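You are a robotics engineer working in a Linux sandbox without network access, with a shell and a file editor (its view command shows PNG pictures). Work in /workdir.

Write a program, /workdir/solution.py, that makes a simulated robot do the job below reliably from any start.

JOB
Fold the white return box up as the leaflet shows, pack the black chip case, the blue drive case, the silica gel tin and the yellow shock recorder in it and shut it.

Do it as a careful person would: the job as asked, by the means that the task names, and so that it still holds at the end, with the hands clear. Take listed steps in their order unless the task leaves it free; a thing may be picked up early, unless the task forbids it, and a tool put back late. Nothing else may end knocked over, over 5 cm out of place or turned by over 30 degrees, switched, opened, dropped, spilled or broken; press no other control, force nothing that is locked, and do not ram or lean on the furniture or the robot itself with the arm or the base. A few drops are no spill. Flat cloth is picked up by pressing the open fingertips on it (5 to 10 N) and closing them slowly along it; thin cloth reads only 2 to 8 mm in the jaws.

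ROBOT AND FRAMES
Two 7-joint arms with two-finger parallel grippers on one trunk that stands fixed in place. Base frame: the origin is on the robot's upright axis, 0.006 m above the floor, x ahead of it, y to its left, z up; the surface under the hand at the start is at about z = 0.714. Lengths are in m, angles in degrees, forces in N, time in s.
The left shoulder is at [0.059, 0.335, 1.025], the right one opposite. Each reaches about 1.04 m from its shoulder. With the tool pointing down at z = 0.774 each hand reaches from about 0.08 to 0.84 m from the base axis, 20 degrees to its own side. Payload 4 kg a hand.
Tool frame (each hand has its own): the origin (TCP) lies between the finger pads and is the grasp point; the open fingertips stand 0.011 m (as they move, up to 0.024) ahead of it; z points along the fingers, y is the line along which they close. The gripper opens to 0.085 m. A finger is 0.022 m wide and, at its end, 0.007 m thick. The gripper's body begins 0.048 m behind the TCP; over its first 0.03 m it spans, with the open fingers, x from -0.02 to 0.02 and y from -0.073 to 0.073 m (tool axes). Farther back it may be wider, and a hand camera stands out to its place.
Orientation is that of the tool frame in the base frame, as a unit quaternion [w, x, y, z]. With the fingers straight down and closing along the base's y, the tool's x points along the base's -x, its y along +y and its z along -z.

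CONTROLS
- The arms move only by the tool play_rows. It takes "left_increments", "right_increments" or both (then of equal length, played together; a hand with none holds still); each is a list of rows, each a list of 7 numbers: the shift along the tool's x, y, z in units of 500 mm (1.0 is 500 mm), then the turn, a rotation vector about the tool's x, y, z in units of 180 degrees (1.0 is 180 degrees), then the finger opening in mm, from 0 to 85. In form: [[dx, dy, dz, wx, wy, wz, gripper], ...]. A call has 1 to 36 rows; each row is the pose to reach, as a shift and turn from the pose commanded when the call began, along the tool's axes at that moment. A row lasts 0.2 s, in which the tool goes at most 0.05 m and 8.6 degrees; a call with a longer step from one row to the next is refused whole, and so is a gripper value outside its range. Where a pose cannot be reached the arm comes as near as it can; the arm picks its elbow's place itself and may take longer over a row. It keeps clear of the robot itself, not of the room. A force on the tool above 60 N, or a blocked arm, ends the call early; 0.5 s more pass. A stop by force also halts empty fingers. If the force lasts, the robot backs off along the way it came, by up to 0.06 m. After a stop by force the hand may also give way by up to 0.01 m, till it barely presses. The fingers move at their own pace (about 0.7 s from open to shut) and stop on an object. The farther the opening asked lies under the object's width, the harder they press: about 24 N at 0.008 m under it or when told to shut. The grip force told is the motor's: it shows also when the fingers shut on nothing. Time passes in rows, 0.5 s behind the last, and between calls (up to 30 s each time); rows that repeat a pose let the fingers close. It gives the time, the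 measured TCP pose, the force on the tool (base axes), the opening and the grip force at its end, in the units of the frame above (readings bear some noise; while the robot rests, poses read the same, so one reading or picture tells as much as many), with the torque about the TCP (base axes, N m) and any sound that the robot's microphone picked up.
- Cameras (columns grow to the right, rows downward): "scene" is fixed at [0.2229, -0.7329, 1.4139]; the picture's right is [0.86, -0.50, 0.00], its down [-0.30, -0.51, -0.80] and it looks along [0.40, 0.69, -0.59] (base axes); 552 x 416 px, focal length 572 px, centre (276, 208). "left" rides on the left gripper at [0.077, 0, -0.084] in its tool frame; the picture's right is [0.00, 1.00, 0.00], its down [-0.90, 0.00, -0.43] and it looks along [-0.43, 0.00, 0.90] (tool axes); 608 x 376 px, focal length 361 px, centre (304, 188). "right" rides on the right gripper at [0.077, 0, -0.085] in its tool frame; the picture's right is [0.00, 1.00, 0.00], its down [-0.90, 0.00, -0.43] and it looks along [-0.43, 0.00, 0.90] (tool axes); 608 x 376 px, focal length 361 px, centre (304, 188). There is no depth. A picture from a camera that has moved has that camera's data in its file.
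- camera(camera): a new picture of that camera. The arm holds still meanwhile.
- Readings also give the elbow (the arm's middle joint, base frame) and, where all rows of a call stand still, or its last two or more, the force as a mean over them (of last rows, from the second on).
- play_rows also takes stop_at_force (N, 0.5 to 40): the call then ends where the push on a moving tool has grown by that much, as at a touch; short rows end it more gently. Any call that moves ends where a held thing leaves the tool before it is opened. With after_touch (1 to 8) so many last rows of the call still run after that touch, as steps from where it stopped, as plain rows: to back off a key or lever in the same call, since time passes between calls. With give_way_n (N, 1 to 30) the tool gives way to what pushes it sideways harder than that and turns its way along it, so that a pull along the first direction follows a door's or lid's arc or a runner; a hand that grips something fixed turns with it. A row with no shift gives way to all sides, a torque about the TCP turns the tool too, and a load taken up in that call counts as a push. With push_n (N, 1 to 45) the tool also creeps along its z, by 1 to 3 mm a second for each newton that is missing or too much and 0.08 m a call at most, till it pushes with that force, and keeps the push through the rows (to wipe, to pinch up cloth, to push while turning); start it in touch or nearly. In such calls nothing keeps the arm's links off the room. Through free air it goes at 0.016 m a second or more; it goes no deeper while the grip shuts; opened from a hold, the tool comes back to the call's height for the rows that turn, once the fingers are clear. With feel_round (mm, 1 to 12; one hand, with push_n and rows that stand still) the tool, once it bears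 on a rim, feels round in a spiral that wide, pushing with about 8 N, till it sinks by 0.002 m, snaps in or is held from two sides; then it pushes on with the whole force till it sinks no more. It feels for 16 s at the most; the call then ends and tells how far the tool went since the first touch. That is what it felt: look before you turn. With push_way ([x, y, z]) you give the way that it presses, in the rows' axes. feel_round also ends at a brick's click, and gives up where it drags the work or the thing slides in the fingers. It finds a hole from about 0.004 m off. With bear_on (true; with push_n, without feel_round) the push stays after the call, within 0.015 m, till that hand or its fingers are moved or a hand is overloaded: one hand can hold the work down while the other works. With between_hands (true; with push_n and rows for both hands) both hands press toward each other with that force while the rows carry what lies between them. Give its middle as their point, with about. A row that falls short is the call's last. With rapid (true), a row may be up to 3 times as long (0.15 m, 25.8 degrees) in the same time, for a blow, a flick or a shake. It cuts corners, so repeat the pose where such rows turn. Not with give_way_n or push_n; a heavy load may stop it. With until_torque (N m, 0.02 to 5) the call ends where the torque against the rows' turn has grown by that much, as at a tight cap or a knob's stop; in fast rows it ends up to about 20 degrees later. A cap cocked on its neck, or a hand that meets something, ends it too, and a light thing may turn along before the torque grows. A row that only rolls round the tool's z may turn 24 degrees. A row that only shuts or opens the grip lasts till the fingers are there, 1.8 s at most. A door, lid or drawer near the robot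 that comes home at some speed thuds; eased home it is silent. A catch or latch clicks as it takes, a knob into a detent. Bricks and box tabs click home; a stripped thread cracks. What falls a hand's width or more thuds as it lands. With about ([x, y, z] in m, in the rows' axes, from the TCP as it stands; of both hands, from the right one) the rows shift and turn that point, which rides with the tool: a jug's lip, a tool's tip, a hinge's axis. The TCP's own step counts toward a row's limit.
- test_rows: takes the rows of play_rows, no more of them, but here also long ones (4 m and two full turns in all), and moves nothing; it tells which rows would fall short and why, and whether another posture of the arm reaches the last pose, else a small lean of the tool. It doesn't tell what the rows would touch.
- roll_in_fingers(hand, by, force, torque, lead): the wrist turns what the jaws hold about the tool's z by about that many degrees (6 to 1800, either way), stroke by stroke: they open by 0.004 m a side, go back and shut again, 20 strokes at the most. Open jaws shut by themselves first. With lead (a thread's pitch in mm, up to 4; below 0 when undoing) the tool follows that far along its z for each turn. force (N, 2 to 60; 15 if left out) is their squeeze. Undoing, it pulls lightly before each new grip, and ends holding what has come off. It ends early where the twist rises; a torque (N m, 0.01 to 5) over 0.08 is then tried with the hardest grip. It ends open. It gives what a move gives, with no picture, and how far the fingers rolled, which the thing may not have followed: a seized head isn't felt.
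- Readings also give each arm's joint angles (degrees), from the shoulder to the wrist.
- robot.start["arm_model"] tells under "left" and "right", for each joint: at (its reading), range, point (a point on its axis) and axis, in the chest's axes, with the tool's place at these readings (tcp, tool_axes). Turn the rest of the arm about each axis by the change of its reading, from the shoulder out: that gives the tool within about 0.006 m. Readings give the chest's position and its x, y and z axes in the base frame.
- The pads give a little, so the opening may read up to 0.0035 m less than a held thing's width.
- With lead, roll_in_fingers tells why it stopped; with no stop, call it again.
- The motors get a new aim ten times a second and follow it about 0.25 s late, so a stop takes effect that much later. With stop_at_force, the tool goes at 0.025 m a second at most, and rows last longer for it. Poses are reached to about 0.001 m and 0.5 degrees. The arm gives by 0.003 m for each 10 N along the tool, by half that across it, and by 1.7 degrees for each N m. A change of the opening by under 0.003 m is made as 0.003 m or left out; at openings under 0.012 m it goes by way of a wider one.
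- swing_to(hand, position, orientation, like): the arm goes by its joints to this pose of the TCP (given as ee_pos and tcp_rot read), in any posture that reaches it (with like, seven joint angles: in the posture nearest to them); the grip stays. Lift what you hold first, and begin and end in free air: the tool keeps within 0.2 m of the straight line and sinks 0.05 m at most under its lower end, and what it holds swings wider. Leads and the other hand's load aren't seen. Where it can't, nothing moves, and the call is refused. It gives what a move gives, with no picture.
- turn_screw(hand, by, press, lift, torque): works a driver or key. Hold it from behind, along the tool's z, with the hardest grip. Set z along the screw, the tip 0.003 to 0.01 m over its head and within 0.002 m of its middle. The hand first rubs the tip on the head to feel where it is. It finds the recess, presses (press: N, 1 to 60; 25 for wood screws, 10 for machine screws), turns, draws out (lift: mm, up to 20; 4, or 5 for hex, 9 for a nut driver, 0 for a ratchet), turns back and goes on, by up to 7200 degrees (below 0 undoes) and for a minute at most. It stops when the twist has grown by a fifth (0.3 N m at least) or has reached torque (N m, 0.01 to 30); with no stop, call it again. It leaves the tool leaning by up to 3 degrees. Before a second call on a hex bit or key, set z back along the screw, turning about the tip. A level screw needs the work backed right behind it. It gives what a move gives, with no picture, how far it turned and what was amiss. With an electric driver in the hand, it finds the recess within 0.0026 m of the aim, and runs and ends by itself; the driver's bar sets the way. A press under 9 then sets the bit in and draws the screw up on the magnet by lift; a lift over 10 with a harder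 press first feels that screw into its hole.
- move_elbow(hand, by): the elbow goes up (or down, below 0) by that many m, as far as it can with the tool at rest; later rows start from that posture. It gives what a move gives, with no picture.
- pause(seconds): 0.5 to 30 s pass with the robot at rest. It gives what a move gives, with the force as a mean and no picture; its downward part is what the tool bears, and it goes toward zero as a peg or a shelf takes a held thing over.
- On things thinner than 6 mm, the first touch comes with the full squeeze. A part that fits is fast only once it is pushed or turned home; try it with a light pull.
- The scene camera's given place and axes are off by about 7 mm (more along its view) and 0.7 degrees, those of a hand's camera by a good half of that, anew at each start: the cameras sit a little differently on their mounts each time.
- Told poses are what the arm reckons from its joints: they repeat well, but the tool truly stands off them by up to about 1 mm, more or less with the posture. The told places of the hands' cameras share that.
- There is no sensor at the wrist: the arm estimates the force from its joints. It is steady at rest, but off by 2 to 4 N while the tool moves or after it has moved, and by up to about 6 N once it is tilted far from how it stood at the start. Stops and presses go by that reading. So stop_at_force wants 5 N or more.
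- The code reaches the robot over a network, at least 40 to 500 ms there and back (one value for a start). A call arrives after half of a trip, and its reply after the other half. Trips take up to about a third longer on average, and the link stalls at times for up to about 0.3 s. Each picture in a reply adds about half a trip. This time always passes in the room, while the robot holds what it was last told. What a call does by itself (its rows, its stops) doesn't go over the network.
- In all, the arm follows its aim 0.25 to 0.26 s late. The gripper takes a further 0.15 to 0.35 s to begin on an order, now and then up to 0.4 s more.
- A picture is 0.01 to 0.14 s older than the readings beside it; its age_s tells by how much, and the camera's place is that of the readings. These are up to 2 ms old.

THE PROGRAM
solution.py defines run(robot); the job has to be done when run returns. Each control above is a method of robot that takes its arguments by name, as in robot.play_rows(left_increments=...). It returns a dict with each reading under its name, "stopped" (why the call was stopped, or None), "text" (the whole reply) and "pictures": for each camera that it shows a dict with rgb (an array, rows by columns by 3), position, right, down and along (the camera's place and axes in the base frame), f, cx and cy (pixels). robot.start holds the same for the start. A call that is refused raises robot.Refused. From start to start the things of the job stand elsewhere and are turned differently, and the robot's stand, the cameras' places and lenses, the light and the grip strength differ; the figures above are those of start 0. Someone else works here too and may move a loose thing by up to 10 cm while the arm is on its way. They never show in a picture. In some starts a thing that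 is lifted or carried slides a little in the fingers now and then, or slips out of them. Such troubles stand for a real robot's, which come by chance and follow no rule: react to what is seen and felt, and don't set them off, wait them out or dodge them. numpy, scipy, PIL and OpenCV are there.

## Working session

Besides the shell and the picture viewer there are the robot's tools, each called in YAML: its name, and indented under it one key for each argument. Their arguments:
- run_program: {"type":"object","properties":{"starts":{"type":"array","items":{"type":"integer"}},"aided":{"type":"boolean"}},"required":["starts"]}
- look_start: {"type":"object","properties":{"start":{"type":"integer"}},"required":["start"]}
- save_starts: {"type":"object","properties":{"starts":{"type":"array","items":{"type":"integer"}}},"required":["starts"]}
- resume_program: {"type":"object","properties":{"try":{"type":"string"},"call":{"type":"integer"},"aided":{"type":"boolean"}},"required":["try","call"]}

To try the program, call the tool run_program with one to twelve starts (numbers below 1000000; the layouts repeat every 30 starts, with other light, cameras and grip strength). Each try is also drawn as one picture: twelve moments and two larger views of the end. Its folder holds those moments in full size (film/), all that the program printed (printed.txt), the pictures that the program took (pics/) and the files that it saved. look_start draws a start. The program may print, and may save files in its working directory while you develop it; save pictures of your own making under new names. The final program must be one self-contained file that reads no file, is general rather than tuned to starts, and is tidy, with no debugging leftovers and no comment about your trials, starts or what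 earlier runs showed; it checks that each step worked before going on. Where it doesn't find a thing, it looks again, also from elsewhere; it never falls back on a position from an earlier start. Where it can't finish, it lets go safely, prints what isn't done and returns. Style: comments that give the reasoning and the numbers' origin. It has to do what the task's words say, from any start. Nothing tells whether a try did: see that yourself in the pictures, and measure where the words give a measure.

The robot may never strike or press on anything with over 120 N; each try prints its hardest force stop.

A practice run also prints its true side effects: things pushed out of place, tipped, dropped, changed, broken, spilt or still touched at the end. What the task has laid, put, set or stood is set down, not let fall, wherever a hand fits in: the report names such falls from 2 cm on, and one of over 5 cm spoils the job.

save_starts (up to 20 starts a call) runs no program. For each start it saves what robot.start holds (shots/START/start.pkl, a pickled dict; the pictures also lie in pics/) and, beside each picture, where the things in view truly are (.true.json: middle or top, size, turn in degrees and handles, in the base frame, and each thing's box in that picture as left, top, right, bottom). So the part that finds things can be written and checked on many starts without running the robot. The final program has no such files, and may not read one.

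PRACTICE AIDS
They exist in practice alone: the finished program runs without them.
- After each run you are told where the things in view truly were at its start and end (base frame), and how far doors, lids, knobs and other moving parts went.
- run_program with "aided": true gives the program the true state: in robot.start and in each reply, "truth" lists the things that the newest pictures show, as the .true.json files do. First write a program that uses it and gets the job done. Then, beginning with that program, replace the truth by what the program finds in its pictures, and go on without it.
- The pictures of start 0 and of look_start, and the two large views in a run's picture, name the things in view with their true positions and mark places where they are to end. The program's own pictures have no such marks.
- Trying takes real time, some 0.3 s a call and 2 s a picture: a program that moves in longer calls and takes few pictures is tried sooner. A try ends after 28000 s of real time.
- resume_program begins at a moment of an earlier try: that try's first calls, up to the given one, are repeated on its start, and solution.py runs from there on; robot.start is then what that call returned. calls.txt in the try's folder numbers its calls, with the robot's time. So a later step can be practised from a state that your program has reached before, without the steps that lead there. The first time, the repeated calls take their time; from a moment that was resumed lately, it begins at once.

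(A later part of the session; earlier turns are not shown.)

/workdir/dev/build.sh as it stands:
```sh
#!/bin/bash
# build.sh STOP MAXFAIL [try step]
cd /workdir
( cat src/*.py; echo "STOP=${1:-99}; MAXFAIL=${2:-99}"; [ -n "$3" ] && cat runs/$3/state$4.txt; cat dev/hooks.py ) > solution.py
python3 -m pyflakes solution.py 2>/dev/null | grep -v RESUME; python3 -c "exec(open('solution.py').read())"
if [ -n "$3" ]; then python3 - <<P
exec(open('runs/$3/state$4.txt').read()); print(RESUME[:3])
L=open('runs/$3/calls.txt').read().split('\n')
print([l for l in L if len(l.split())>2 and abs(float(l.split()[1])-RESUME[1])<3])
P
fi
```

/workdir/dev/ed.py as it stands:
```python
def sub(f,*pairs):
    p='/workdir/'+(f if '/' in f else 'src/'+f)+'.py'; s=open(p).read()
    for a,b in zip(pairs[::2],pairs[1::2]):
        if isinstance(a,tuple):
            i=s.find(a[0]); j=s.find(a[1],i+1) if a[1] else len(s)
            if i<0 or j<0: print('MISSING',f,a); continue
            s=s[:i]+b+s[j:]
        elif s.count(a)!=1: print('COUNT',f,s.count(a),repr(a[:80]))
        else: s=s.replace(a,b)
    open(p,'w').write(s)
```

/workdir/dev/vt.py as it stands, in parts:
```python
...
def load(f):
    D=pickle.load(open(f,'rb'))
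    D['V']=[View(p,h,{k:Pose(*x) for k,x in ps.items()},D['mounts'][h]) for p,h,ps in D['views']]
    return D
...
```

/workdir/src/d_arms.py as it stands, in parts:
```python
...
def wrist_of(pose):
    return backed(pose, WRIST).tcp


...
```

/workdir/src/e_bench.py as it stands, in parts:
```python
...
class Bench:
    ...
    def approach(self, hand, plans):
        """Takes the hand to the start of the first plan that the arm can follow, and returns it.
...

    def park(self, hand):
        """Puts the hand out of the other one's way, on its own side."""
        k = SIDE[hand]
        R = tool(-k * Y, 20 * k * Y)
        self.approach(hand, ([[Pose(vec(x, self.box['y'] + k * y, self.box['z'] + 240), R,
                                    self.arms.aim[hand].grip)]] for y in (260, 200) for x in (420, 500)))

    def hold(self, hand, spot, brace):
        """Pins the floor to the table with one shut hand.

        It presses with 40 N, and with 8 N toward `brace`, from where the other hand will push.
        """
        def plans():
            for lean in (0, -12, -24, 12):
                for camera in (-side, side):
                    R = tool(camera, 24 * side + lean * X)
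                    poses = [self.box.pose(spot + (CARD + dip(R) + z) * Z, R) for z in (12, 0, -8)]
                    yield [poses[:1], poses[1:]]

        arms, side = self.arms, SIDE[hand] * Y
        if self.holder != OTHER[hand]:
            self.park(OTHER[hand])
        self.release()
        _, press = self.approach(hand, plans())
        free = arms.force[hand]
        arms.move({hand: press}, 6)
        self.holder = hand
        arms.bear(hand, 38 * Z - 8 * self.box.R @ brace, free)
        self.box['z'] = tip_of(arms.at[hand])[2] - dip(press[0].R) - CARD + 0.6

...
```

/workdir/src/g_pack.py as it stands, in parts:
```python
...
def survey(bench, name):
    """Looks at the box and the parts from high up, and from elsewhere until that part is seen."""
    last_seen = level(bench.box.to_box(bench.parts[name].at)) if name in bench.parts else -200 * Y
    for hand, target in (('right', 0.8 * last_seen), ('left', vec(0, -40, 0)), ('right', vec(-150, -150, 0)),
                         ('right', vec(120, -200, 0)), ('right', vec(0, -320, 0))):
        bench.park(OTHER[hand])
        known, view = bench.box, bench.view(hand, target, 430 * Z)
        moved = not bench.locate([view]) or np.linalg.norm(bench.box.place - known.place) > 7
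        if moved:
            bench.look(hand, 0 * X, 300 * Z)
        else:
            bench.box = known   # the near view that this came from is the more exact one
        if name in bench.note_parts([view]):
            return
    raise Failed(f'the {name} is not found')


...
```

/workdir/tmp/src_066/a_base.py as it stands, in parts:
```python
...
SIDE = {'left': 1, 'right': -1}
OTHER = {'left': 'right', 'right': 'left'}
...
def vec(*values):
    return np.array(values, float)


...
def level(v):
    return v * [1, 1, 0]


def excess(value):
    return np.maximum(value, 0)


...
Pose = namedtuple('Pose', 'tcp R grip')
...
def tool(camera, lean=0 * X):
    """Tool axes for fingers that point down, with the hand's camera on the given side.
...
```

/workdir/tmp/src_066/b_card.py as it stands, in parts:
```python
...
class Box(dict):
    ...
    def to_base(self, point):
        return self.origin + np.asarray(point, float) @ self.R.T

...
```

```bash
cd /workdir; sed -n 12,50p runs/068_start27/log.txt | cut -c1-260; head -14 runs/068_start27/joints.txt | tail -10
```

```text
  30s pic5 right 
  36s r[14 -84 171] F[-2 -1 -1] g85 L[-9 -43]c101 
  36s pic6 right 
  PARTS black 0.92[-260 -89]e1 blue  0.85[-183 -154]e1 silic 0.93[-60 -212]e0 yello 0.77[14 -252]e1
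== 1 bringing it within reach t=36.2
== 2 folding the right side t=36.2
  46s l[37 281 231] F[-2 -3 2] g85 L[11 17]c-123 
  50s r[-208 -99 312] F[0 1 -1] g85 L[0 -25]c90 
  50s pic7 right 
  LOOK True sup 0.97 err [-0.1 -0.4 0.4 0.2] 0.2s
  PARTS black 0.92[-260 -89]e1 blue  0.84[-183 -152]e1
  58s r[-243 -147 230] F[-0 0 -0] g85 L[-11 -16]c57 
    test left: row 11, 12, 13, 14, 15, 16, 17, 18, 19, 20, 21 (row 11: the arm would meet the other arm; shor [-73 45 -82 102 26 70 77]
    test left: row 11, 12, 13, 14, 15, 16, 17, 18, 19, 20, 21 (row 11: the arm would meet the other arm; shor [-73 45 -82 102 26 70 77]
    test left: row 11, 12, 13, 14, 15, 16, 17, 18, 19, 20, 21 (row 11: the arm would meet the other arm; shor [-73 45 -82 102 26 70 77]
  65s l[-262 -90 78] F[1 4 7] g71 L[3 13]c-102 
  65s pic8 left 
  68s l[-260 -88 6] F[1 -0 1] g71 L[2 10]c-103 
  70s l[-260 -89 2] F[0 -1 2] g51 L[2 10]c-103 
  74s l[181 -49 73] F[-1 -1 1] g51 L[-0 10]c-90 
  76s l[182 -47 10] F[-0 -1 2] g51 L[-1 10]c-90 
  78s l[182 -47 12] F[0 -1 2] g59 L[-1 10]c-90 
  80s l[181 -48 102] F[-2 -1 1] g59 L[-0 10]c-90 
  80s pic9 left 
  86s l[34 276 232] F[-3 -2 2] g59 L[10 15]c-123 
  89s r[-146 -151 310] F[0 -1 0] g85 L[-0 -26]c90 
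  89s pic10 right 
  LOOK True sup 0.98 err [0.0 -0.6 0.4 0.1] 0.1s
  PARTS black 0.83[183 -48]e1 blue  0.88[-183 -153]e0 silic 0.91[-60 -212]e0
  95s r[-244 -147 231] F[-1 1 -1] g85 L[-11 -17]c57 
    test left: row 12, 13, 14, 15, 16, 17, 18 (row 12: the arm would meet the other arm; short by 0.04 m and  [-71 38 -74 101 19 69 83]
    test left: row 12, 13, 14, 15, 16, 17, 18 (row 12: the arm would meet the other arm; short by 0.04 m and  [-71 38 -74 101 19 69 83]
    test left: row 12, 13, 14, 15, 16, 17, 18 (row 12: the arm would meet the other arm; short by 0.037 m and [-71 38 -74 101 19 69 83]
  102s l[-176 -147 85] F[11 27 21] g52 L[10 15]c-130 
  102s pic11 left 
  106s l[-187 -159 54] F[-2 -0 2] g52 L[9 13]c-130 E1313 J[42 47 6 88 -28 40 80] r[-248 -155 223] F[-0 0 -1] g85 L[-9 -17]c53 E1372 J[-31 35 -72 106 21 53 41]  left hand out of reach, approached as far as the arm can: row 4 (row 4: the arm would meet the other
FAILED fold_side right stopped in row 5 (left hand): the force on the tool passed its limit at 86 N (the readings are from after the stop) (hand on the other arm); the commanded pose is now the measured one
  108s l[-184 -157 54] F[-1 2 3] g52 L[9 13]c-129 r[-248 -155 222] F[-0 -1 -1] g85 L[-9 -16]c53 
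  113s l[32 280 228] F[0 0 2] g52 L[10 16]c-123 
46.3 2 left 1328 462 [-74 45 -82 102 26 70 77] [420 403 965] [0.00 -0.34 -0.94] [0.00 -0.94 0.34]
50.2 2 right 1323 559 [-19 46 -80 81 22 80 67] [426 -57 1046] [-0.24 0.36 -0.90] [-0.49 0.76 0.43]
58.2 2 right 1374 443 [-31 35 -73 106 22 52 43] [420 -117 964] [0.00 0.34 -0.94] [-0.01 0.94 0.34]
64.8 2 left 1344 455 [26 41 -34 105 36 30 -12] [372 -71 818] [0.08 -0.22 -0.97] [0.35 -0.91 0.23]
67.5 2 left 1305 459 [33 49 -26 104 40 25 -16] [373 -70 746] [0.07 -0.17 -0.98] [0.35 -0.92 0.18]
69.8 2 left 1305 460 [33 49 -26 104 40 25 -16] [373 -70 747] [0.07 -0.17 -0.98] [0.35 -0.92 0.18]
74.4 2 left 1226 641 [-8 62 -39 59 31 61 32] [720 205 817] [0.10 -0.15 -0.98] [0.54 -0.82 0.18]
76.2 2 left 1196 634 [-8 66 -37 61 32 54 32] [720 207 754] [0.11 -0.15 -0.98] [0.54 -0.82 0.18]
78.0 2 left 1197 634 [-8 66 -37 61 32 54 32] [720 207 755] [0.11 -0.15 -0.98] [0.54 -0.82 0.18]
79.7 2 left 1238 646 [-8 60 -40 57 30 64 33] [719 205 845] [0.10 -0.15 -0.98] [0.54 -0.82 0.18]
```

View /workdir/runs/068_start27/film.png

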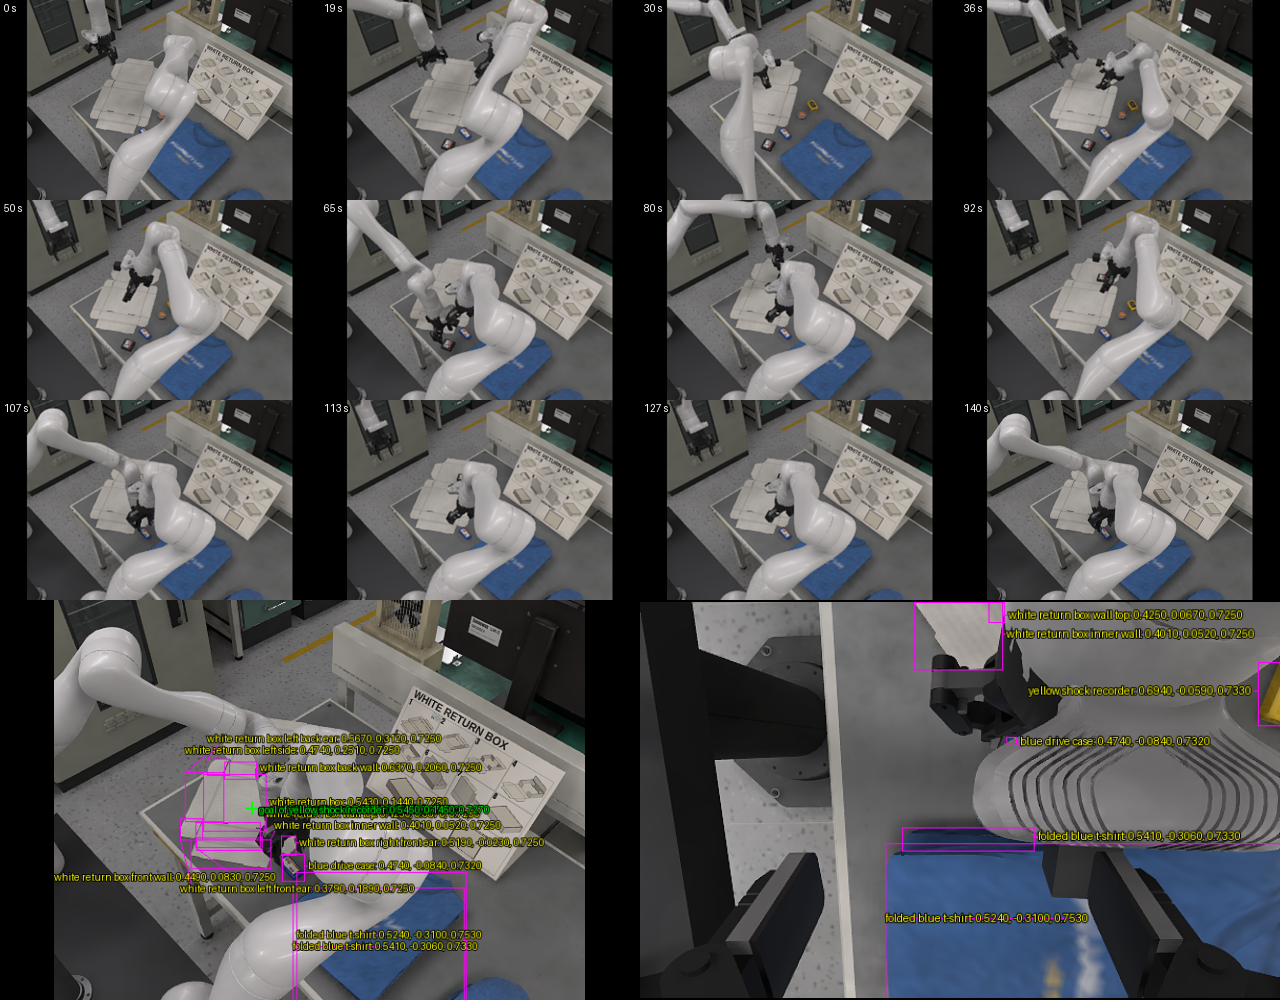

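```bash
cd /workdir; grep -B8 "FAILED" runs/068_start20/log.txt | cut -c1-200; grep -A32 "FAILED fold_ears" runs/068_start20/log.txt | grep -E "RBE" | cut -c1-200;  grep -B12 "FAILED" runs/068_start11/log.txt | cut -c1-200; grep -h "RBE=1[3-7]" runs/068_start22/log.txt
```

```text
  122s pic13 right 
  LOOK True sup 0.97 err [-0.9 -0.8 1.7 -0.3] 0.1s
  PARTS silic 0.94[-50 -222]e1 yello 0.79[124 -265]e1
  128s r[-274 -109 230] F[-0 -2 -1] g85 L[-13 -16]c51 
  134s l[-51 -223 76] F[1 -2 -1] g66 L[-2 12]c-78 
  134s pic14 left 
  136s l[-49 -225 8] F[2 -1 0] g66 L[-2 12]c-78 
  138s l[-48 -226 3] F[2 -2 0] g38 L[-3 12]c-78 
FAILED fold_side right the silica gel tin is not in the jaws
--
  477s 
  479s r[117 -65 70] F[0 -2 1] g0.0 L[-13 -17]c-4 RS=80 RBE=83 
  482s r[0 -132 36] F[-0 -1 1] g0.0 L[0 -0]c-0 
  485s r[-0 -132 34] F[1 -1 0] g0.0 L[-0 0]c0 RS=92 
  488s r[-15 -167 179] F[0 -2 -1] g85 L[-13 -25]c59 
  488s pic27 right 
  LOOK True sup 0.94 err [-1.6 -0.8 -0.1 0.3] RS 93/92 RBE 80/83 RFE 93/92 1.0s
  PARTS
FAILED fold_ears right the right back ear stands at 80 degrees
  LOOK True sup 0.95 err [-1.4 -0.7 -0.3 0.3] RS 93/92 RBE 80/83 RFE 93/92 0.8s
  525s r[47 -74 14] F[1 0 2] g0.0 L[1 -3]c0 RS=86 RBE=162 
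  544s r[114 -63 68] F[1 -0 1] g0.0 L[1 -3]c0 RBE=97 
  LOOK True sup 0.94 err [-1.0 -0.9 -0.3 0.2] RS 93/92 RBE 94/97 RFE 93/92 0.9s
  329s r[-185 0 12] F[-0 2 -2] g30 L[-10 -0]c90 
  337s r[-184 1 15] F[-2 2 0] g30 L[-10 -0]c90 x=492 y=84 WT=2 IW=20 
  340s r[-168 0 1] F[-14 2 4] g32 L[-9 -0]c90 WT=-3 IW=7 
  341s l[46 9 8] F[-1 1 2] g0.0 L[-2 25]c-90 r[-166 0 13] F[-1 1 -2] g30 L[-9 0]c90 WT=0 IW=19  stopped in row 3 (right hand): the held thing left the tool; the commanded pose is now the measured one
  343s l[46 9 7] F[8 1 37] g0.0 L[-2 25]c-91 
  347s r[-49 1 93] F[-3 2 4] g30 L[-10 -0]c90 FW=74 WT=13 IW=44 
  356s 
  358s r[-140 0 118] F[-0 0 -1] g30 L[-10 0]c90 FW=41 WT=2 IW=23 
  361s r[-54 -128 172] F[0 -0 2] g85 L[-5 -49]c99 
  361s pic18 right 
  LOOK True sup 0.90 err [-0.4 -0.7 0.7 0.0] FW 31/41! WT 7/2! IW 33/23! 4.1s
  PARTS
FAILED raise_front the front wall stands at 31 degrees
  498s r[49 -69 16] F[0 2 2] g0.0 L[-6 -10]c-1 RS=91 RBE=166 
```

```bash
cd /workdir; grep -A20 "FAILED fold_side" runs/068_start20/log.txt | cut -c1-160 | tail -12; grep -B13 "FAILED fold_ears" runs/068_start20/log.txt | head -6| cut -c1-200; ls runs/068_start20/pics | sed -n 15,19p; python - <<'E'
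import pickle,glob,numpy as np
for k in (13,15):
    D=pickle.load(open(f'/workdir/runs/068_start20/parts{k:03d}.pkl','rb')); print(D['things']['silica gel tin']['centre'],D['mounts'])
E
```

```text
  PARTS silic 0.96[-96 -192]e1 yello 0.79[124 -265]e1
  159s r[-274 -109 230] F[1 -2 1] g85 L[-12 -16]c52 
  165s l[-97 -194 74] F[1 -1 -0] g66 L[-2 12]c-80 
  165s pic16 left 
  167s l[-97 -194 9] F[3 0 -1] g66 L[-2 12]c-80 
  169s l[-97 -194 5] F[3 0 -1] g45 L[-2 12]c-80 
  174s l[260 45 71] F[1 -0 -2] g45 L[-0 12]c-90 
  175s l[260 45 9] F[2 -1 -0] g45 L[-0 12]c-90 
  177s l[260 45 11] F[2 -1 -0] g54 L[-0 12]c-90 
  178s l[259 45 100] F[1 -1 -1] g54 L[-0 12]c-90 
  178s pic17 left 
  183s l[44 289 224] F[2 0 2] g54 L[12 15]c-129 
  455s r[-49 -72 14] F[-0 2 1] g0.0 L[-1 -3]c0 RFE=157 RS=85 
  461s 
  464s r[-113 -64 69] F[-0 0 1] g0.0 L[-1 -3]c0 RFE=92 
  468s r[110 -151 14] F[1 -1 -1] g0.0 L[-13 -17]c-4 
  471s r[52 -64 19] F[3 0 7] g0.0 L[-13 -17]c-4 x=541 y=-18 RS=82 RBE=158 
  477s 
017_right.json
017_right.png
022_right.json
022_right.png
029_right.json
[0.666, -0.088, 0.735] {'left': array([ 1.74549581, -0.64540405, -6.90828415, -0.25308865,  0.02797608,
       -0.27428054]), 'right': array([-2.9044665 ,  4.0378551 ,  4.05392566, -0.29202664, -0.35562609,
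        0.37453278])}
[0.611, -0.094, 0.735] {'left': array([ 1.74549581, -0.64540405, -6.90828415, -0.25308865,  0.02797608,
       -0.27428054]), 'right': array([-2.9044665 ,  4.0378551 ,  4.05392566, -0.29202664, -0.35562609,
        0.37453278])}
```

```bash
cd /workdir; cat > tmp/e1.py <<'E'
exec(open('/workdir/dev/ed.py').read())
sub('e_bench',('    def park(','    def hold('),'''    def park(self, hand, *points):
        """Puts the hand on its own side of the box, 300 mm from the points where the other one will go."""
        k = SIDE[hand]
        spots = [vec(x, self.box['y'] + k * y, self.box['z'] + 240)
                 for y in (260, 200, 330, 400, 470, 540) for x in (420, 500, 340)]
        spots.sort(key=lambda spot: max((excess(300 - np.linalg.norm(level(spot - point))) for point in points),
                                        default=0))
        self.approach(hand, ([[Pose(spot, tool(-k * Y, 20 * k * Y), self.arms.aim[hand].grip)]] for spot in spots[:6]))

''')
sub('g_pack',"""        bench.park(OTHER[hand])
        known""","""        bench.park(OTHER[hand], bench.box.to_base(target))
        known""",
"""    bench.park(OTHER[hand])
    _, (wide""","""    bench.park(OTHER[hand], planned.at, bench.box.to_base(spot), wrist_of(ways[0].pick), wrist_of(ways[0].put))
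    _, (wide""")
E
python tmp/e1.py; dev/build.sh 99 3; python dev/dry.py 067_start27 2 | grep FAIL
```

```text
(no output)
```

run_program:
  starts: [27,29,28,0,24,44]
  aided: true

```text
start 27: the program ran to its end; ended at 965 s after 396 calls; force stops 0; side effects: none; picture: runs/069_start27/film.png
truly, at the start (base frame, m): white return box middle [0.543, 0.144, 0.725], turned -57.0 degrees; black chip case middle [0.374, -0.074, 0.732], turned -159.0 degrees; white return box inside top [0.545, 0.145, 0.727], turned -57.0 degrees; blue drive case middle [0.474, -0.084, 0.732], turned -96.0 degrees; silica gel tin middle [0.609, -0.066, 0.732], turned -83.0 degrees; yellow shock recorder middle [0.694, -0.059, 0.733], turned -111.0 degrees; folded blue t-shirt middle [0.524, -0.31, 0.753], turned -91.0 degrees; folded blue t-shirt middle [0.541, -0.306, 0.733], turned -94.0 degrees; white return box right front ear middle [0.519, -0.023, 0.725], turned to -0.0 degrees (shut 90.0, open 0.0); white return box left side middle [0.474, 0.251, 0.725], turned to 0.0 degrees (shut 90.0, open 0.0); white return box front wall middle [0.449, 0.083, 0.725], turned to -0.0 degrees (shut 90.0, open 0.0); white return box left front ear middle [0.379, 0.189, 0.725], turned to -0.0 degrees (shut 90.0, open 0.0); white return box back wall middle [0.637, 0.206, 0.725], turned to -0.0 degrees (shut 90.0, open 0.0); white return box left back ear middle [0.567, 0.312, 0.725], turned to 0.0 degrees (shut 90.0, open 0.0); white return box wall top middle [0.425, 0.067, 0.725], turned to -0.0 degrees (shut 90.0, open 0.0); white return box inner wall middle [0.401, 0.052, 0.725], turned to -0.0 degrees (shut 90.0, open 0.0)
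truly, at the end (base frame, m): white return box middle [0.445, 0.08, 0.725], turned -63.0 degrees; black chip case middle [0.501, 0.057, 0.735], turned -156.0 degrees; white return box inside top [0.446, 0.081, 0.727], turned -63.0 degrees; blue drive case middle [0.405, 0.1, 0.735], turned 115.0 degrees; silica gel tin middle [0.471, 0.126, 0.735], turned -95.0 degrees; yellow shock recorder middle [0.437, 0.031, 0.736], turned -156.0 degrees; white return box lid middle [0.451, 0.084, 0.775], turned to 92.9 degrees (shut 90.0, open 0.0); white return box right lid wing middle [0.491, -0.004, 0.755], turned to 91.8 degrees (shut 90.0, open 0.0); white return box wall top middle [0.37, 0.043, 0.776], turned to 87.4 degrees (shut 90.0, open 0.0); white return box right side middle [0.49, -0.01, 0.751], turned to 91.4 degrees (shut 90.0, open 0.0); white return box lid flap middle [0.377, 0.047, 0.753], turned to 86.9 degrees (shut 90.0, open 0.0); white return box inner wall middle [0.374, 0.045, 0.751], turned to 91.7 degrees (shut 90.0, open 0.0); white return box front wall middle [0.367, 0.042, 0.751], turned to 89.5 degrees (shut 90.0, open 0.0); white return box right back ear middle [0.551, 0.053, 0.75], turned to 91.8 degrees (shut 90.0, open 0.0); white return box back wall middle [0.523, 0.12, 0.751], turned to 87.7 degrees (shut 90.0, open 0.0); white return box left lid wing middle [0.405, 0.169, 0.755], turned to 91.0 degrees (shut 90.0, open 0.0)
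truly, parts that move: white return box right front ear turns from 90 (shut) to 0 (open) degrees: -0 at the start, -71.9 to 156.8 on the way, 89.6 at the end; white return box left side turns from 90 (shut) to 0 (open) degrees: 0 at the start, 0 to 158.6 on the way, 91.4 at the end; white return box front wall turns from 90 (shut) to 0 (open) degrees: -0 at the start, -0 to 90.5 on the way, 89.5 at the end; white return box left front ear turns from 90 (shut) to 0 (open) degrees: -0 at the start, -71.3 to 153.9 on the way, 89.6 at the end; white return box back wall turns from 90 (shut) to 0 (open) degrees: -0 at the start, -0.4 to 90.6 on the way, 87.7 at the end; white return box left back ear turns from 90 (shut) to 0 (open) degrees: 0 at the start, -71.3 to 160.3 on the way, 91.7 at the end; white return box wall top turns from 90 (shut) to 0 (open) degrees: -0 at the start, -1.1 to 92.5 on the way, 87.4 at the end; white return box inner wall turns from 90 (shut) to 0 (open) degrees: -0 at the start, -0 to 109.8 on the way, 91.7 at the end
The box is folded, packed and shut.

start 29: the program ran to its end; ended at 855 s after 403 calls; force stops 0; side effects: none; picture: runs/069_start29/film.png
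truly, at the start (base frame, m): white return box middle [0.486, 0.04, 0.716], turned -24.0 degrees; black chip case middle [0.662, -0.089, 0.723], turned 51.0 degrees; white return box inside top [0.487, 0.041, 0.718], turned -24.0 degrees; blue drive case middle [0.632, -0.161, 0.723], turned -60.0 degrees; silica gel tin middle [0.532, -0.185, 0.723], turned -118.0 degrees; yellow shock recorder middle [0.767, 0.106, 0.724], turned -110.0 degrees; white return box back wall middle [0.531, 0.142, 0.716], turned to -0.0 degrees (shut 90.0, open 0.0); white return box lid middle [0.574, 0.241, 0.716], turned to -0.0 degrees (shut 90.0, open 0.0); white return box left back ear middle [0.415, 0.193, 0.716], turned to 0.0 degrees (shut 90.0, open 0.0); white return box right back ear middle [0.648, 0.091, 0.716], turned to 0.0 degrees (shut 90.0, open 0.0); white return box left lid wing middle [0.468, 0.29, 0.716], turned to 0.0 degrees (shut 90.0, open 0.0); white return box left side middle [0.37, 0.09, 0.716], turned to 0.0 degrees (shut 90.0, open 0.0); white return box right front ear middle [0.558, -0.114, 0.716], turned to -0.0 degrees (shut 90.0, open 0.0); white return box right lid wing middle [0.682, 0.197, 0.716], turned to 0.0 degrees (shut 90.0, open 0.0); white return box inner wall middle [0.419, -0.116, 0.716], turned to -0.0 degrees (shut 90.0, open 0.0); white return box right side middle [0.603, -0.011, 0.716], turned to 0.0 degrees (shut 90.0, open 0.0)
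truly, at the end (base frame, m): white return box middle [0.427, 0.004, 0.716], turned -63.0 degrees; black chip case middle [0.451, 0.052, 0.726], turned 24.0 degrees; white return box inside top [0.429, 0.005, 0.718], turned -63.0 degrees; blue drive case middle [0.419, -0.046, 0.726], turned -64.0 degrees; silica gel tin middle [0.392, 0.029, 0.726], turned -156.0 degrees; yellow shock recorder middle [0.48, -0.02, 0.727], turned -155.0 degrees; white return box lid middle [0.433, 0.007, 0.766], turned to 93.1 degrees (shut 90.0, open 0.0); white return box right lid wing middle [0.474, -0.08, 0.747], turned to 91.6 degrees (shut 90.0, open 0.0); white return box wall top middle [0.353, -0.034, 0.768], turned to 88.8 degrees (shut 90.0, open 0.0); white return box right side middle [0.473, -0.086, 0.742], turned to 91.4 degrees (shut 90.0, open 0.0); white return box lid flap middle [0.36, -0.03, 0.744], turned to 86.7 degrees (shut 90.0, open 0.0); white return box inner wall middle [0.356, -0.032, 0.742], turned to 90.4 degrees (shut 90.0, open 0.0); white return box front wall middle [0.35, -0.035, 0.742], turned to 89.4 degrees (shut 90.0, open 0.0); white return box right back ear middle [0.534, -0.022, 0.741], turned to 90.6 degrees (shut 90.0, open 0.0); white return box back wall middle [0.505, 0.044, 0.742], turned to 87.6 degrees (shut 90.0, open 0.0); white return box left back ear middle [0.468, 0.106, 0.741], turned to 90.5 degrees (shut 90.0, open 0.0)
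truly, parts that move: white return box back wall turns from 90 (shut) to 0 (open) degrees: -0 at the start, -0.4 to 90.6 on the way, 87.6 at the end; white return box lid turns from 90 (shut) to 0 (open) degrees: -0 at the start, -0.8 to 93.1 on the way, 93.1 at the end; white return box left back ear turns from 90 (shut) to 0 (open) degrees: 0 at the start, -70.4 to 158.5 on the way, 90.5 at the end; white return box right back ear turns from 90 (shut) to 0 (open) degrees: 0 at the start, -70 to 162.5 on the way, 90.6 at the end; white return box left lid wing turns from 90 (shut) to 0 (open) degrees: 0 at the start, -0.2 to 152 on the way, 90.9 at the end; white return box left side turns from 90 (shut) to 0 (open) degrees: 0 at the start, 0 to 158.4 on the way, 91.4 at the end; white return box right front ear turns from 90 (shut) to 0 (open) degrees: -0 at the start, -70 to 157.3 on the way, 89.6 at the end; white return box right lid wing turns from 90 (shut) to 0 (open) degrees: 0 at the start, 0 to 153.2 on the way, 91.6 at the end
Trouble: stopped in row 15 (right hand): the held thing left the tool; the commanded pose is now the measured one
Trouble: the yellow shock recorder is not in the jaws
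The box is folded, packed and shut.

start 28: the program ran to its end; ended at 801 s after 370 calls; force stops 0; side effects: none; picture: runs/069_start28/film.png
truly, at the start (base frame, m): white return box middle [0.506, 0.147, 0.722], turned -75.0 degrees; black chip case middle [0.358, -0.043, 0.729], turned 13.0 degrees; white return box inside top [0.507, 0.148, 0.724], turned -75.0 degrees; blue drive case middle [0.49, -0.063, 0.729], turned 78.0 degrees; silica gel tin middle [0.628, -0.064, 0.729], turned -117.0 degrees; yellow shock recorder middle [0.705, -0.072, 0.73], turned -80.0 degrees; folded blue t-shirt middle [0.526, -0.292, 0.75], turned -90.0 degrees; folded blue t-shirt middle [0.543, -0.287, 0.73], turned -93.0 degrees; white return box right front ear middle [0.43, -0.005, 0.722], turned to -0.0 degrees (shut 90.0, open 0.0); white return box front wall middle [0.397, 0.118, 0.722], turned to -0.0 degrees (shut 90.0, open 0.0); white return box right side middle [0.539, 0.024, 0.722], turned to 0.0 degrees (shut 90.0, open 0.0); white return box wall top middle [0.37, 0.11, 0.722], turned to -0.0 degrees (shut 90.0, open 0.0); white return box left front ear middle [0.364, 0.24, 0.722], turned to -0.0 degrees (shut 90.0, open 0.0); white return box inner wall middle [0.342, 0.103, 0.722], turned to -0.0 degrees (shut 90.0, open 0.0); white return box left side middle [0.473, 0.27, 0.722], turned to 0.0 degrees (shut 90.0, open 0.0); white return box right back ear middle [0.647, 0.054, 0.722], turned to 0.0 degrees (shut 90.0, open 0.0)
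truly, at the end (base frame, m): white return box middle [0.453, 0.124, 0.722], turned -65.0 degrees; black chip case middle [0.506, 0.1, 0.732], turned 22.0 degrees; white return box inside top [0.454, 0.124, 0.724], turned -65.0 degrees; blue drive case middle [0.412, 0.146, 0.732], turned 114.0 degrees; silica gel tin middle [0.444, 0.078, 0.732], turned -97.0 degrees; yellow shock recorder middle [0.476, 0.171, 0.733], turned -157.0 degrees; white return box lid middle [0.459, 0.127, 0.772], turned to 93.0 degrees (shut 90.0, open 0.0); white return box right lid wing middle [0.497, 0.038, 0.752], turned to 91.6 degrees (shut 90.0, open 0.0); white return box wall top middle [0.377, 0.088, 0.773], turned to 85.9 degrees (shut 90.0, open 0.0); white return box right side middle [0.495, 0.032, 0.748], turned to 91.4 degrees (shut 90.0, open 0.0); white return box lid flap middle [0.384, 0.092, 0.749], turned to 86.8 degrees (shut 90.0, open 0.0); white return box inner wall middle [0.38, 0.09, 0.749], turned to 93.3 degrees (shut 90.0, open 0.0); white return box front wall middle [0.374, 0.087, 0.748], turned to 89.5 degrees (shut 90.0, open 0.0); white return box right back ear middle [0.557, 0.092, 0.747], turned to 94.5 degrees (shut 90.0, open 0.0); white return box back wall middle [0.532, 0.161, 0.748], turned to 88.0 degrees (shut 90.0, open 0.0); white return box left lid wing middle [0.415, 0.213, 0.752], turned to 91.0 degrees (shut 90.0, open 0.0)
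truly, parts that move: white return box right front ear turns from 90 (shut) to 0 (open) degrees: -0 at the start, -71.1 to 157.4 on the way, 89.6 at the end; white return box front wall turns from 90 (shut) to 0 (open) degrees: -0 at the start, -0 to 90.5 on the way, 89.5 at the end; white return box right side turns from 90 (shut) to 0 (open) degrees: 0 at the start, 0 to 158.5 on the way, 91.4 at the end; white return box wall top turns from 90 (shut) to 0 (open) degrees: -0 at the start, -0.1 to 90.9 on the way, 85.9 at the end; white return box left front ear turns from 90 (shut) to 0 (open) degrees: -0 at the start, -71.1 to 158 on the way, 89.6 at the end; white return box inner wall turns from 90 (shut) to 0 (open) degrees: -0 at the start, -0 to 111 on the way, 93.3 at the end; white return box left side turns from 90 (shut) to 0 (open) degrees: 0 at the start, 0 to 158.6 on the way, 91.4 at the end; white return box right back ear turns from 90 (shut) to 0 (open) degrees: 0 at the start, -71 to 166.8 on the way, 94.5 at the end
The box is folded, packed and shut.

start 0: the program ran to its end; ended at 823 s after 399 calls; force stops 0; side effects: none; picture: runs/069_start0/film.png
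truly, at the start (base frame, m): white return box middle [0.49, 0.116, 0.716], turned -70.0 degrees; black chip case middle [0.264, -0.03, 0.723], turned 170.0 degrees; white return box inside top [0.491, 0.117, 0.717], turned -70.0 degrees; blue drive case middle [0.385, -0.071, 0.723], turned -51.0 degrees; silica gel tin middle [0.48, -0.089, 0.723], turned -90.0 degrees; yellow shock recorder middle [0.584, -0.086, 0.723], turned 43.0 degrees; folded blue t-shirt middle [0.453, -0.313, 0.744], turned -89.0 degrees; folded blue t-shirt middle [0.47, -0.308, 0.724], turned -92.0 degrees; white return box left side middle [0.446, 0.236, 0.716], turned to 0.0 degrees (shut 90.0, open 0.0); white return box back wall middle [0.595, 0.155, 0.716], turned to -0.0 degrees (shut 90.0, open 0.0); white return box left back ear middle [0.55, 0.274, 0.716], turned to 0.0 degrees (shut 90.0, open 0.0); white return box right front ear middle [0.428, -0.042, 0.716], turned to -0.0 degrees (shut 90.0, open 0.0); white return box front wall middle [0.384, 0.077, 0.716], turned to -0.0 degrees (shut 90.0, open 0.0); white return box left front ear middle [0.34, 0.196, 0.716], turned to -0.0 degrees (shut 90.0, open 0.0); white return box right side middle [0.534, -0.003, 0.716], turned to 0.0 degrees (shut 90.0, open 0.0); white return box lid middle [0.695, 0.192, 0.716], turned to 0.0 degrees (shut 90.0, open 0.0)
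truly, at the end (base frame, m): white return box middle [0.441, 0.126, 0.716], turned -64.0 degrees; black chip case middle [0.465, 0.171, 0.726], turned -157.0 degrees; white return box inside top [0.442, 0.127, 0.717], turned -64.0 degrees; blue drive case middle [0.435, 0.077, 0.726], turned -66.0 degrees; silica gel tin middle [0.406, 0.149, 0.726], turned -95.0 degrees; yellow shock recorder middle [0.496, 0.101, 0.726], turned 22.0 degrees; white return box lid middle [0.447, 0.129, 0.766], turned to 92.9 degrees (shut 90.0, open 0.0); white return box right lid wing middle [0.487, 0.041, 0.746], turned to 90.8 degrees (shut 90.0, open 0.0); white return box wall top middle [0.366, 0.089, 0.767], turned to 85.8 degrees (shut 90.0, open 0.0); white return box right side middle [0.485, 0.035, 0.742], turned to 91.4 degrees (shut 90.0, open 0.0); white return box lid flap middle [0.373, 0.093, 0.744], turned to 86.9 degrees (shut 90.0, open 0.0); white return box inner wall middle [0.369, 0.091, 0.742], turned to 93.4 degrees (shut 90.0, open 0.0); white return box front wall middle [0.363, 0.088, 0.742], turned to 89.5 degrees (shut 90.0, open 0.0); white return box right back ear middle [0.546, 0.097, 0.741], turned to 93.1 degrees (shut 90.0, open 0.0); white return box back wall middle [0.519, 0.164, 0.742], turned to 87.9 degrees (shut 90.0, open 0.0); white return box left lid wing middle [0.402, 0.214, 0.746], turned to 91.5 degrees (shut 90.0, open 0.0)
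truly, parts that move: white return box left side turns from 90 (shut) to 0 (open) degrees: 0 at the start, 0 to 158.5 on the way, 91.4 at the end; white return box back wall turns from 90 (shut) to 0 (open) degrees: -0 at the start, -1.7 to 90.7 on the way, 87.9 at the end; white return box left back ear turns from 90 (shut) to 0 (open) degrees: 0 at the start, -70.9 to 160.9 on the way, 93.1 at the end; white return box right front ear turns from 90 (shut) to 0 (open) degrees: -0 at the start, -70.6 to 158.5 on the way, 89.6 at the end; white return box front wall turns from 90 (shut) to 0 (open) degrees: -0 at the start, -0 to 90.5 on the way, 89.5 at the end; white return box left front ear turns from 90 (shut) to 0 (open) degrees: -0 at the start, -71 to 155.6 on the way, 89.6 at the end; white return box right side turns from 90 (shut) to 0 (open) degrees: 0 at the start, 0 to 158.4 on the way, 91.4 at the end; white return box lid turns from 90 (shut) to 0 (open) degrees: 0 at the start, -0.8 to 92.9 on the way, 92.9 at the end
The box is folded, packed and shut.

start 24: the program ran to its end; ended at 925 s after 424 calls; force stops 0; side effects: none; picture: runs/069_start24/film.png
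truly, at the start (base frame, m): white return box middle [0.544, 0.075, 0.721], turned -23.0 degrees; black chip case middle [0.617, -0.181, 0.728], turned -46.0 degrees; white return box inside top [0.545, 0.076, 0.723], turned -23.0 degrees; blue drive case middle [0.684, -0.085, 0.728], turned -37.0 degrees; silica gel tin middle [0.724, -0.028, 0.728], turned -37.0 degrees; yellow shock recorder middle [0.781, 0.084, 0.729], turned -175.0 degrees; white return box left back ear middle [0.472, 0.228, 0.721], turned to 0.0 degrees (shut 90.0, open 0.0); white return box back wall middle [0.589, 0.178, 0.721], turned to -0.0 degrees (shut 90.0, open 0.0); white return box left lid wing middle [0.525, 0.325, 0.721], turned to 0.0 degrees (shut 90.0, open 0.0); white return box left side middle [0.428, 0.125, 0.721], turned to 0.0 degrees (shut 90.0, open 0.0); white return box lid middle [0.631, 0.276, 0.721], turned to 0.0 degrees (shut 90.0, open 0.0); white return box inner wall middle [0.477, -0.081, 0.721], turned to -0.0 degrees (shut 90.0, open 0.0); white return box wall top middle [0.488, -0.055, 0.721], turned to -0.0 degrees (shut 90.0, open 0.0); white return box right back ear middle [0.705, 0.127, 0.721], turned to 0.0 degrees (shut 90.0, open 0.0); white return box left front ear middle [0.383, 0.022, 0.721], turned to -0.0 degrees (shut 90.0, open 0.0); white return box lid flap middle [0.672, 0.37, 0.721], turned to 0.0 degrees (shut 90.0, open 0.0)
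truly, at the end (base frame, m): white return box middle [0.42, 0.019, 0.721], turned -62.0 degrees; black chip case middle [0.444, 0.067, 0.731], turned -65.0 degrees; white return box inside top [0.421, 0.02, 0.723], turned -62.0 degrees; blue drive case middle [0.412, -0.029, 0.731], turned -64.0 degrees; silica gel tin middle [0.476, -0.005, 0.731], turned -64.0 degrees; yellow shock recorder middle [0.379, 0.039, 0.732], turned 116.0 degrees; white return box lid middle [0.426, 0.022, 0.771], turned to 93.3 degrees (shut 90.0, open 0.0); white return box right lid wing middle [0.469, -0.064, 0.751], turned to 90.5 degrees (shut 90.0, open 0.0); white return box wall top middle [0.346, -0.02, 0.773], turned to 86.4 degrees (shut 90.0, open 0.0); white return box right side middle [0.467, -0.07, 0.747], turned to 91.4 degrees (shut 90.0, open 0.0); white return box lid flap middle [0.353, -0.016, 0.748], turned to 86.5 degrees (shut 90.0, open 0.0); white return box inner wall middle [0.349, -0.018, 0.748], turned to 92.8 degrees (shut 90.0, open 0.0); white return box front wall middle [0.343, -0.021, 0.747], turned to 89.5 degrees (shut 90.0, open 0.0); white return box right back ear middle [0.526, -0.006, 0.746], turned to 92.9 degrees (shut 90.0, open 0.0); white return box back wall middle [0.497, 0.06, 0.747], turned to 87.9 degrees (shut 90.0, open 0.0); white return box left back ear middle [0.458, 0.122, 0.746], turned to 93.0 degrees (shut 90.0, open 0.0)
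truly, parts that move: white return box left back ear turns from 90 (shut) to 0 (open) degrees: 0 at the start, -70.6 to 162.6 on the way, 93 at the end; white return box back wall turns from 90 (shut) to 0 (open) degrees: -0 at the start, -1.6 to 90.7 on the way, 87.9 at the end; white return box left lid wing turns from 90 (shut) to 0 (open) degrees: 0 at the start, 0 to 153.3 on the way, 91.7 at the end; white return box left side turns from 90 (shut) to 0 (open) degrees: 0 at the start, 0 to 158.4 on the way, 91.4 at the end; white return box lid turns from 90 (shut) to 0 (open) degrees: 0 at the start, -0.8 to 93.3 on the way, 93.3 at the end; white return box inner wall turns from 90 (shut) to 0 (open) degrees: -0 at the start, -0 to 110.6 on the way, 92.8 at the end; white return box wall top turns from 90 (shut) to 0 (open) degrees: -0 at the start, -3.8 to 91.1 on the way, 86.4 at the end; white return box right back ear turns from 90 (shut) to 0 (open) degrees: 0 at the start, -70.5 to 163.1 on the way, 92.9 at the end
Trouble: the left side stands at 13 degrees
Trouble: the front wall stands at 30 degrees
The box is folded, packed and shut.

start 44: the program ran to its end; ended at 791 s after 358 calls; force stops 0; side effects: none; picture: runs/069_start44/film.png
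truly, at the start (base frame, m): white return box middle [0.39, 0.091, 0.715], turned -100.0 degrees; black chip case middle [0.361, -0.172, 0.722], turned 110.0 degrees; white return box inside top [0.391, 0.091, 0.716], turned -100.0 degrees; blue drive case middle [0.597, -0.115, 0.722], turned 171.0 degrees; silica gel tin middle [0.699, -0.074, 0.722], turned -60.0 degrees; yellow shock recorder middle [0.474, -0.137, 0.722], turned 74.0 degrees; white return box left back ear middle [0.522, 0.197, 0.715], turned to 0.0 degrees (shut 90.0, open 0.0); white return box left side middle [0.412, 0.217, 0.715], turned to 0.0 degrees (shut 90.0, open 0.0); white return box back wall middle [0.5, 0.072, 0.715], turned to 0.0 degrees (shut 90.0, open 0.0); white return box left lid wing middle [0.629, 0.167, 0.715], turned to 0.0 degrees (shut 90.0, open 0.0); white return box lid middle [0.605, 0.053, 0.715], turned to -0.0 degrees (shut 90.0, open 0.0); folded blue t-shirt middle [0.586, -0.352, 0.743], turned -76.0 degrees; folded blue t-shirt middle [0.601, -0.344, 0.722], turned -78.0 degrees; white return box left front ear middle [0.301, 0.236, 0.715], turned to -0.0 degrees (shut 90.0, open 0.0); white return box right back ear middle [0.477, -0.053, 0.715], turned to 0.0 degrees (shut 90.0, open 0.0); white return box right lid wing middle [0.588, -0.063, 0.715], turned to 0.0 degrees (shut 90.0, open 0.0)
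truly, at the end (base frame, m): white return box middle [0.447, 0.107, 0.715], turned -77.0 degrees; black chip case middle [0.424, 0.061, 0.725], turned 100.0 degrees; white return box inside top [0.449, 0.108, 0.716], turned -77.0 degrees; blue drive case middle [0.481, 0.146, 0.725], turned -173.0 degrees; silica gel tin middle [0.412, 0.14, 0.725], turned -78.0 degrees; yellow shock recorder middle [0.493, 0.067, 0.725], turned 7.0 degrees; white return box right lid wing middle [0.472, 0.014, 0.746], turned to 90.4 degrees (shut 90.0, open 0.0); white return box lid middle [0.454, 0.109, 0.766], turned to 92.3 degrees (shut 90.0, open 0.0); white return box right side middle [0.469, 0.009, 0.741], turned to 91.4 degrees (shut 90.0, open 0.0); white return box wall top middle [0.366, 0.089, 0.766], turned to 88.1 degrees (shut 90.0, open 0.0); white return box lid flap middle [0.374, 0.091, 0.745], turned to 87.4 degrees (shut 90.0, open 0.0); white return box right back ear middle [0.543, 0.055, 0.74], turned to 92.5 degrees (shut 90.0, open 0.0); white return box inner wall middle [0.369, 0.09, 0.741], turned to 91.1 degrees (shut 90.0, open 0.0); white return box front wall middle [0.362, 0.089, 0.741], turned to 89.4 degrees (shut 90.0, open 0.0); white return box back wall middle [0.533, 0.127, 0.741], turned to 87.7 degrees (shut 90.0, open 0.0); white return box left lid wing middle [0.43, 0.202, 0.746], turned to 92.3 degrees (shut 90.0, open 0.0)
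truly, parts that move: white return box left back ear turns from 90 (shut) to 0 (open) degrees: 0 at the start, -71.2 to 161.4 on the way, 92.6 at the end; white return box left side turns from 90 (shut) to 0 (open) degrees: 0 at the start, 0 to 158.6 on the way, 91.4 at the end; white return box back wall turns from 90 (shut) to 0 (open) degrees: 0 at the start, -0.5 to 90.6 on the way, 87.7 at the end; white return box left lid wing turns from 90 (shut) to 0 (open) degrees: 0 at the start, -0.1 to 154.2 on the way, 92.3 at the end; white return box lid turns from 90 (shut) to 0 (open) degrees: -0 at the start, -0.8 to 92.3 on the way, 92.3 at the end; white return box left front ear turns from 90 (shut) to 0 (open) degrees: -0 at the start, -71.3 to 157.8 on the way, 89.6 at the end; white return box right back ear turns from 90 (shut) to 0 (open) degrees: 0 at the start, -71.3 to 161.5 on the way, 92.5 at the end; white return box right lid wing turns from 90 (shut) to 0 (open) degrees: 0 at the start, -0.1 to 151.4 on the way, 90.4 at the end
The box is folded, packed and shut.
```

```bash
cd /workdir; grep -B7 -A22 -m1 "FAILED" runs/069_start29/log.txt | cut -c1-250; echo; grep -B5 "FAILED.*yellow" runs/069_start29/log.txt | tail -6| cut -c1-200; grep -A9 "FAILED.*not in the jaws" runs/069_start29/log.txt | grep PARTS; echo; grep -B12 "FAILED" runs/069_start24/log.txt | cut -c1-180
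```

```text
  PARTS black 0.95[4 -241]e1 blue  0.87[-74 -243]e1 yello 0.78[224 -252]e1
  460s l[350 188 230] F[-1 -1 -0] g85 L[18 8]c-155 
  463s r[4 -240 73] F[1 -0 1] g71 L[-0 -1]c-14 
  463s pic21 right 
  465s r[3 -242 8] F[0 -0 1] g71 L[0 1]c-14 
  467s r[3 -242 3] F[0 -0 1] g51 L[0 0]c-14 
  471s l[350 188 230] F[-1 -1 -0] g85 L[18 8]c-155 r[38 39 66] F[0 -1 1] g42 L[0 0]c0  stopped in row 15 (right hand): the held thing left the tool; the commanded pose is now the measured one
FAILED pack black chip case stopped in row 15 (right hand): the held thing left the tool; the commanded pose is now the measured one
  472s l[350 188 230] F[-1 -0 -1] g85 L[18 8]c-155 r[38 39 66] F[0 -1 1] g42 L[0 0]c0 
  474s r[38 39 126] F[1 -1 0] g42 L[0 1]c0 
  476s l[222 129 230] F[-0 0 -2] g85 L[18 8]c-155 
  480s r[-239 -86 220] F[2 -0 0] g42 L[-18 -8]c25 
== 8 packing the black chip case t=480.0
  481s l[223 128 230] F[0 0 -1] g85 L[18 9]c-155 
  485s r[-22 -207 311] F[2 -1 2] g85 L[-22 -13]c30 
  485s pic22 right 
  LOOK True sup 0.92 err [-0.5 -0.7 0.2 0.1] 0.2s
  PARTS black 0.93[40 42]e2 blue  0.86[-74 -243]e1 yello 0.78[224 -251]e2
  494s l[351 188 230] F[-1 -0 -1] g85 L[18 8]c-155 
  498s r[39 42 76] F[1 0 3] g71 L[0 -0]c1 
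  498s pic23 right 
  500s r[39 39 11] F[1 -1 1] g71 L[-0 0]c0 
  502s r[39 39 6] F[1 -1 1] g51 L[-0 0]c0 
  504s r[38 38 72] F[1 -0 -0] g51 L[0 0]c-0 
  506s r[39 38 7] F[1 -0 1] g51 L[0 0]c-0 
  508s r[39 38 9] F[1 -0 0] g59 L[0 0]c-1 
  509s r[39 38 98] F[2 -0 1] g59 L[-0 0]c-1 
  509s pic24 right 
== 9 packing the blue drive case t=508.9
  512s l[222 127 230] F[-1 0 -1] g85 L[18 8]c-155 

  573s l[287 158 230] F[-1 0 -1] g85 L[18 8]c-155 
  576s r[231 -252 78] F[3 0 1] g56 L[-36 -3]c6 
  576s pic32 right 
  578s r[231 -252 12] F[1 -1 2] g56 L[-36 -4]c6 
  580s r[233 -252 8] F[1 -1 2] g28 L[-36 -4]c6 
FAILED pack yellow shock recorder the yellow shock recorder is not in the jaws
  PARTS yello 0.86[174 -238]e1

  130s l[19 145 12] F[-0 -0 -1] g30 L[0 10]c-180 
  138s l[21 146 7] F[1 -1 0] g30 L[0 10]c180 LS=12 
  141s l[20 133 2] F[-1 16 6] g32 L[-0 9]c180 LS=6 
  142s l[21 128 18] F[1 -1 -1] g30 L[-0 9]c180 r[1 -32 7] F[-0 1 2] g0.0 L[-1 -23]c90 x=443 y=19 LS=15  stopped in row 3 (left hand): the held thing left the tool; the commanded po
  144s r[1 -33 7] F[-3 -7 39] g0.0 L[-1 -23]c90 
  148s l[19 47 14] F[1 -1 -1] g30 L[0 10]c-180 
  159s 
  161s l[20 116 68] F[1 0 -2] g30 L[0 10]c-180 
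  165s l[-0 170 180] F[1 1 -3] g85 L[-0 29]c-90 
  165s pic10 left 
  LOOK True sup 0.97 err [-0.9 -0.7 0.4 0.1] LS 13/14 RFE -46/-39! LBE 2/0 LFE -2/0 0.9s
  PARTS
FAILED fold_side left the left side stands at 13 degrees
--
  390s r[-185 -1 12] F[-1 1 2] g30 L[-10 0]c-90 
  398s r[-185 1 15] F[-0 2 2] g30 L[-10 0]c-90 y=25 IW=17 
  400s r[-172 0 1] F[-18 -1 6] g32 L[-9 -0]c-90 yaw=65 IW=6 WT=-4 
  402s l[42 10 8] F[1 3 3] g0.0 L[-1 25]c-90 r[-168 1 16] F[-1 2 0] g30 L[-8 -0]c-90 y=29 IW=18 WT=0  stopped in row 3 (right hand): the held thing left the tool; the commanded pos
  403s l[42 9 7] F[10 6 39] g0.0 L[-1 25]c-90 
  408s r[-49 -0 92] F[-1 2 4] g30 L[-10 0]c-90 IW=51 WT=14 FW=70 
  416s x=434 
  419s r[-140 -0 118] F[-1 1 1] g30 L[-10 0]c-90 IW=28 WT=1 FW=39 
  425s r[-54 -128 170] F[-1 1 -0] g85 L[-5 -50]c99 y=27 
  425s pic17 right 
  LOOK True sup 0.89 err [-2.1 0.4 0.2 0.6] WT 7/1! FW 30/39! IW 35/28! 3.5s
  PARTS
FAILED raise_front the front wall stands at 30 degrees
```

```bash
cd /workdir; ls tmp | grep -i -E "leaf|png" | head -20; ls runs | head -12 | tr '\n' ' '; ls runs/001*/pics runs/002*/pics | head -30 | tr '\n' ' '; ls runs/069_start27/film
```

```text
m.png
m1.png
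s0.png
003_start7 004_start7 005_start7 006_start7 007_start7 008_start7 009_start7 010_start7 011_start7 012_start7 013_start7 014_start7 00_0s.png
01_43s.png
02_75s.png
03_117s.png
04_147s.png
05_229s.png
06_294s.png
07_409s.png
08_515s.png
09_715s.png
10_848s.png
11_965s.pngls: cannot access 'runs/001*/pics': No such file or directory
ls: cannot access 'runs/002*/pics': No such file or directory
```

```bash
cd /workdir; python - <<'E'
import cv2,numpy as np
ims=[cv2.imread(f) for f in ['runs/066_start20/film/'+sorted(__import__('os').listdir('runs/066_start20/film'))[0]]]
im=ims[0]; print(im.shape)
h,w=im.shape[:2]
src=np.float32([[216,55],[292,70],[292,160],[197,112]])*w/292
c=im[int(50*w/292):int(165*w/292),int(192*w/292):]
cv2.imwrite('tmp/m.png',cv2.resize(c,None,fx=4.5,fy=4.5,interpolation=cv2.INTER_CUBIC))
E
```

```text
(400, 640, 3)
```

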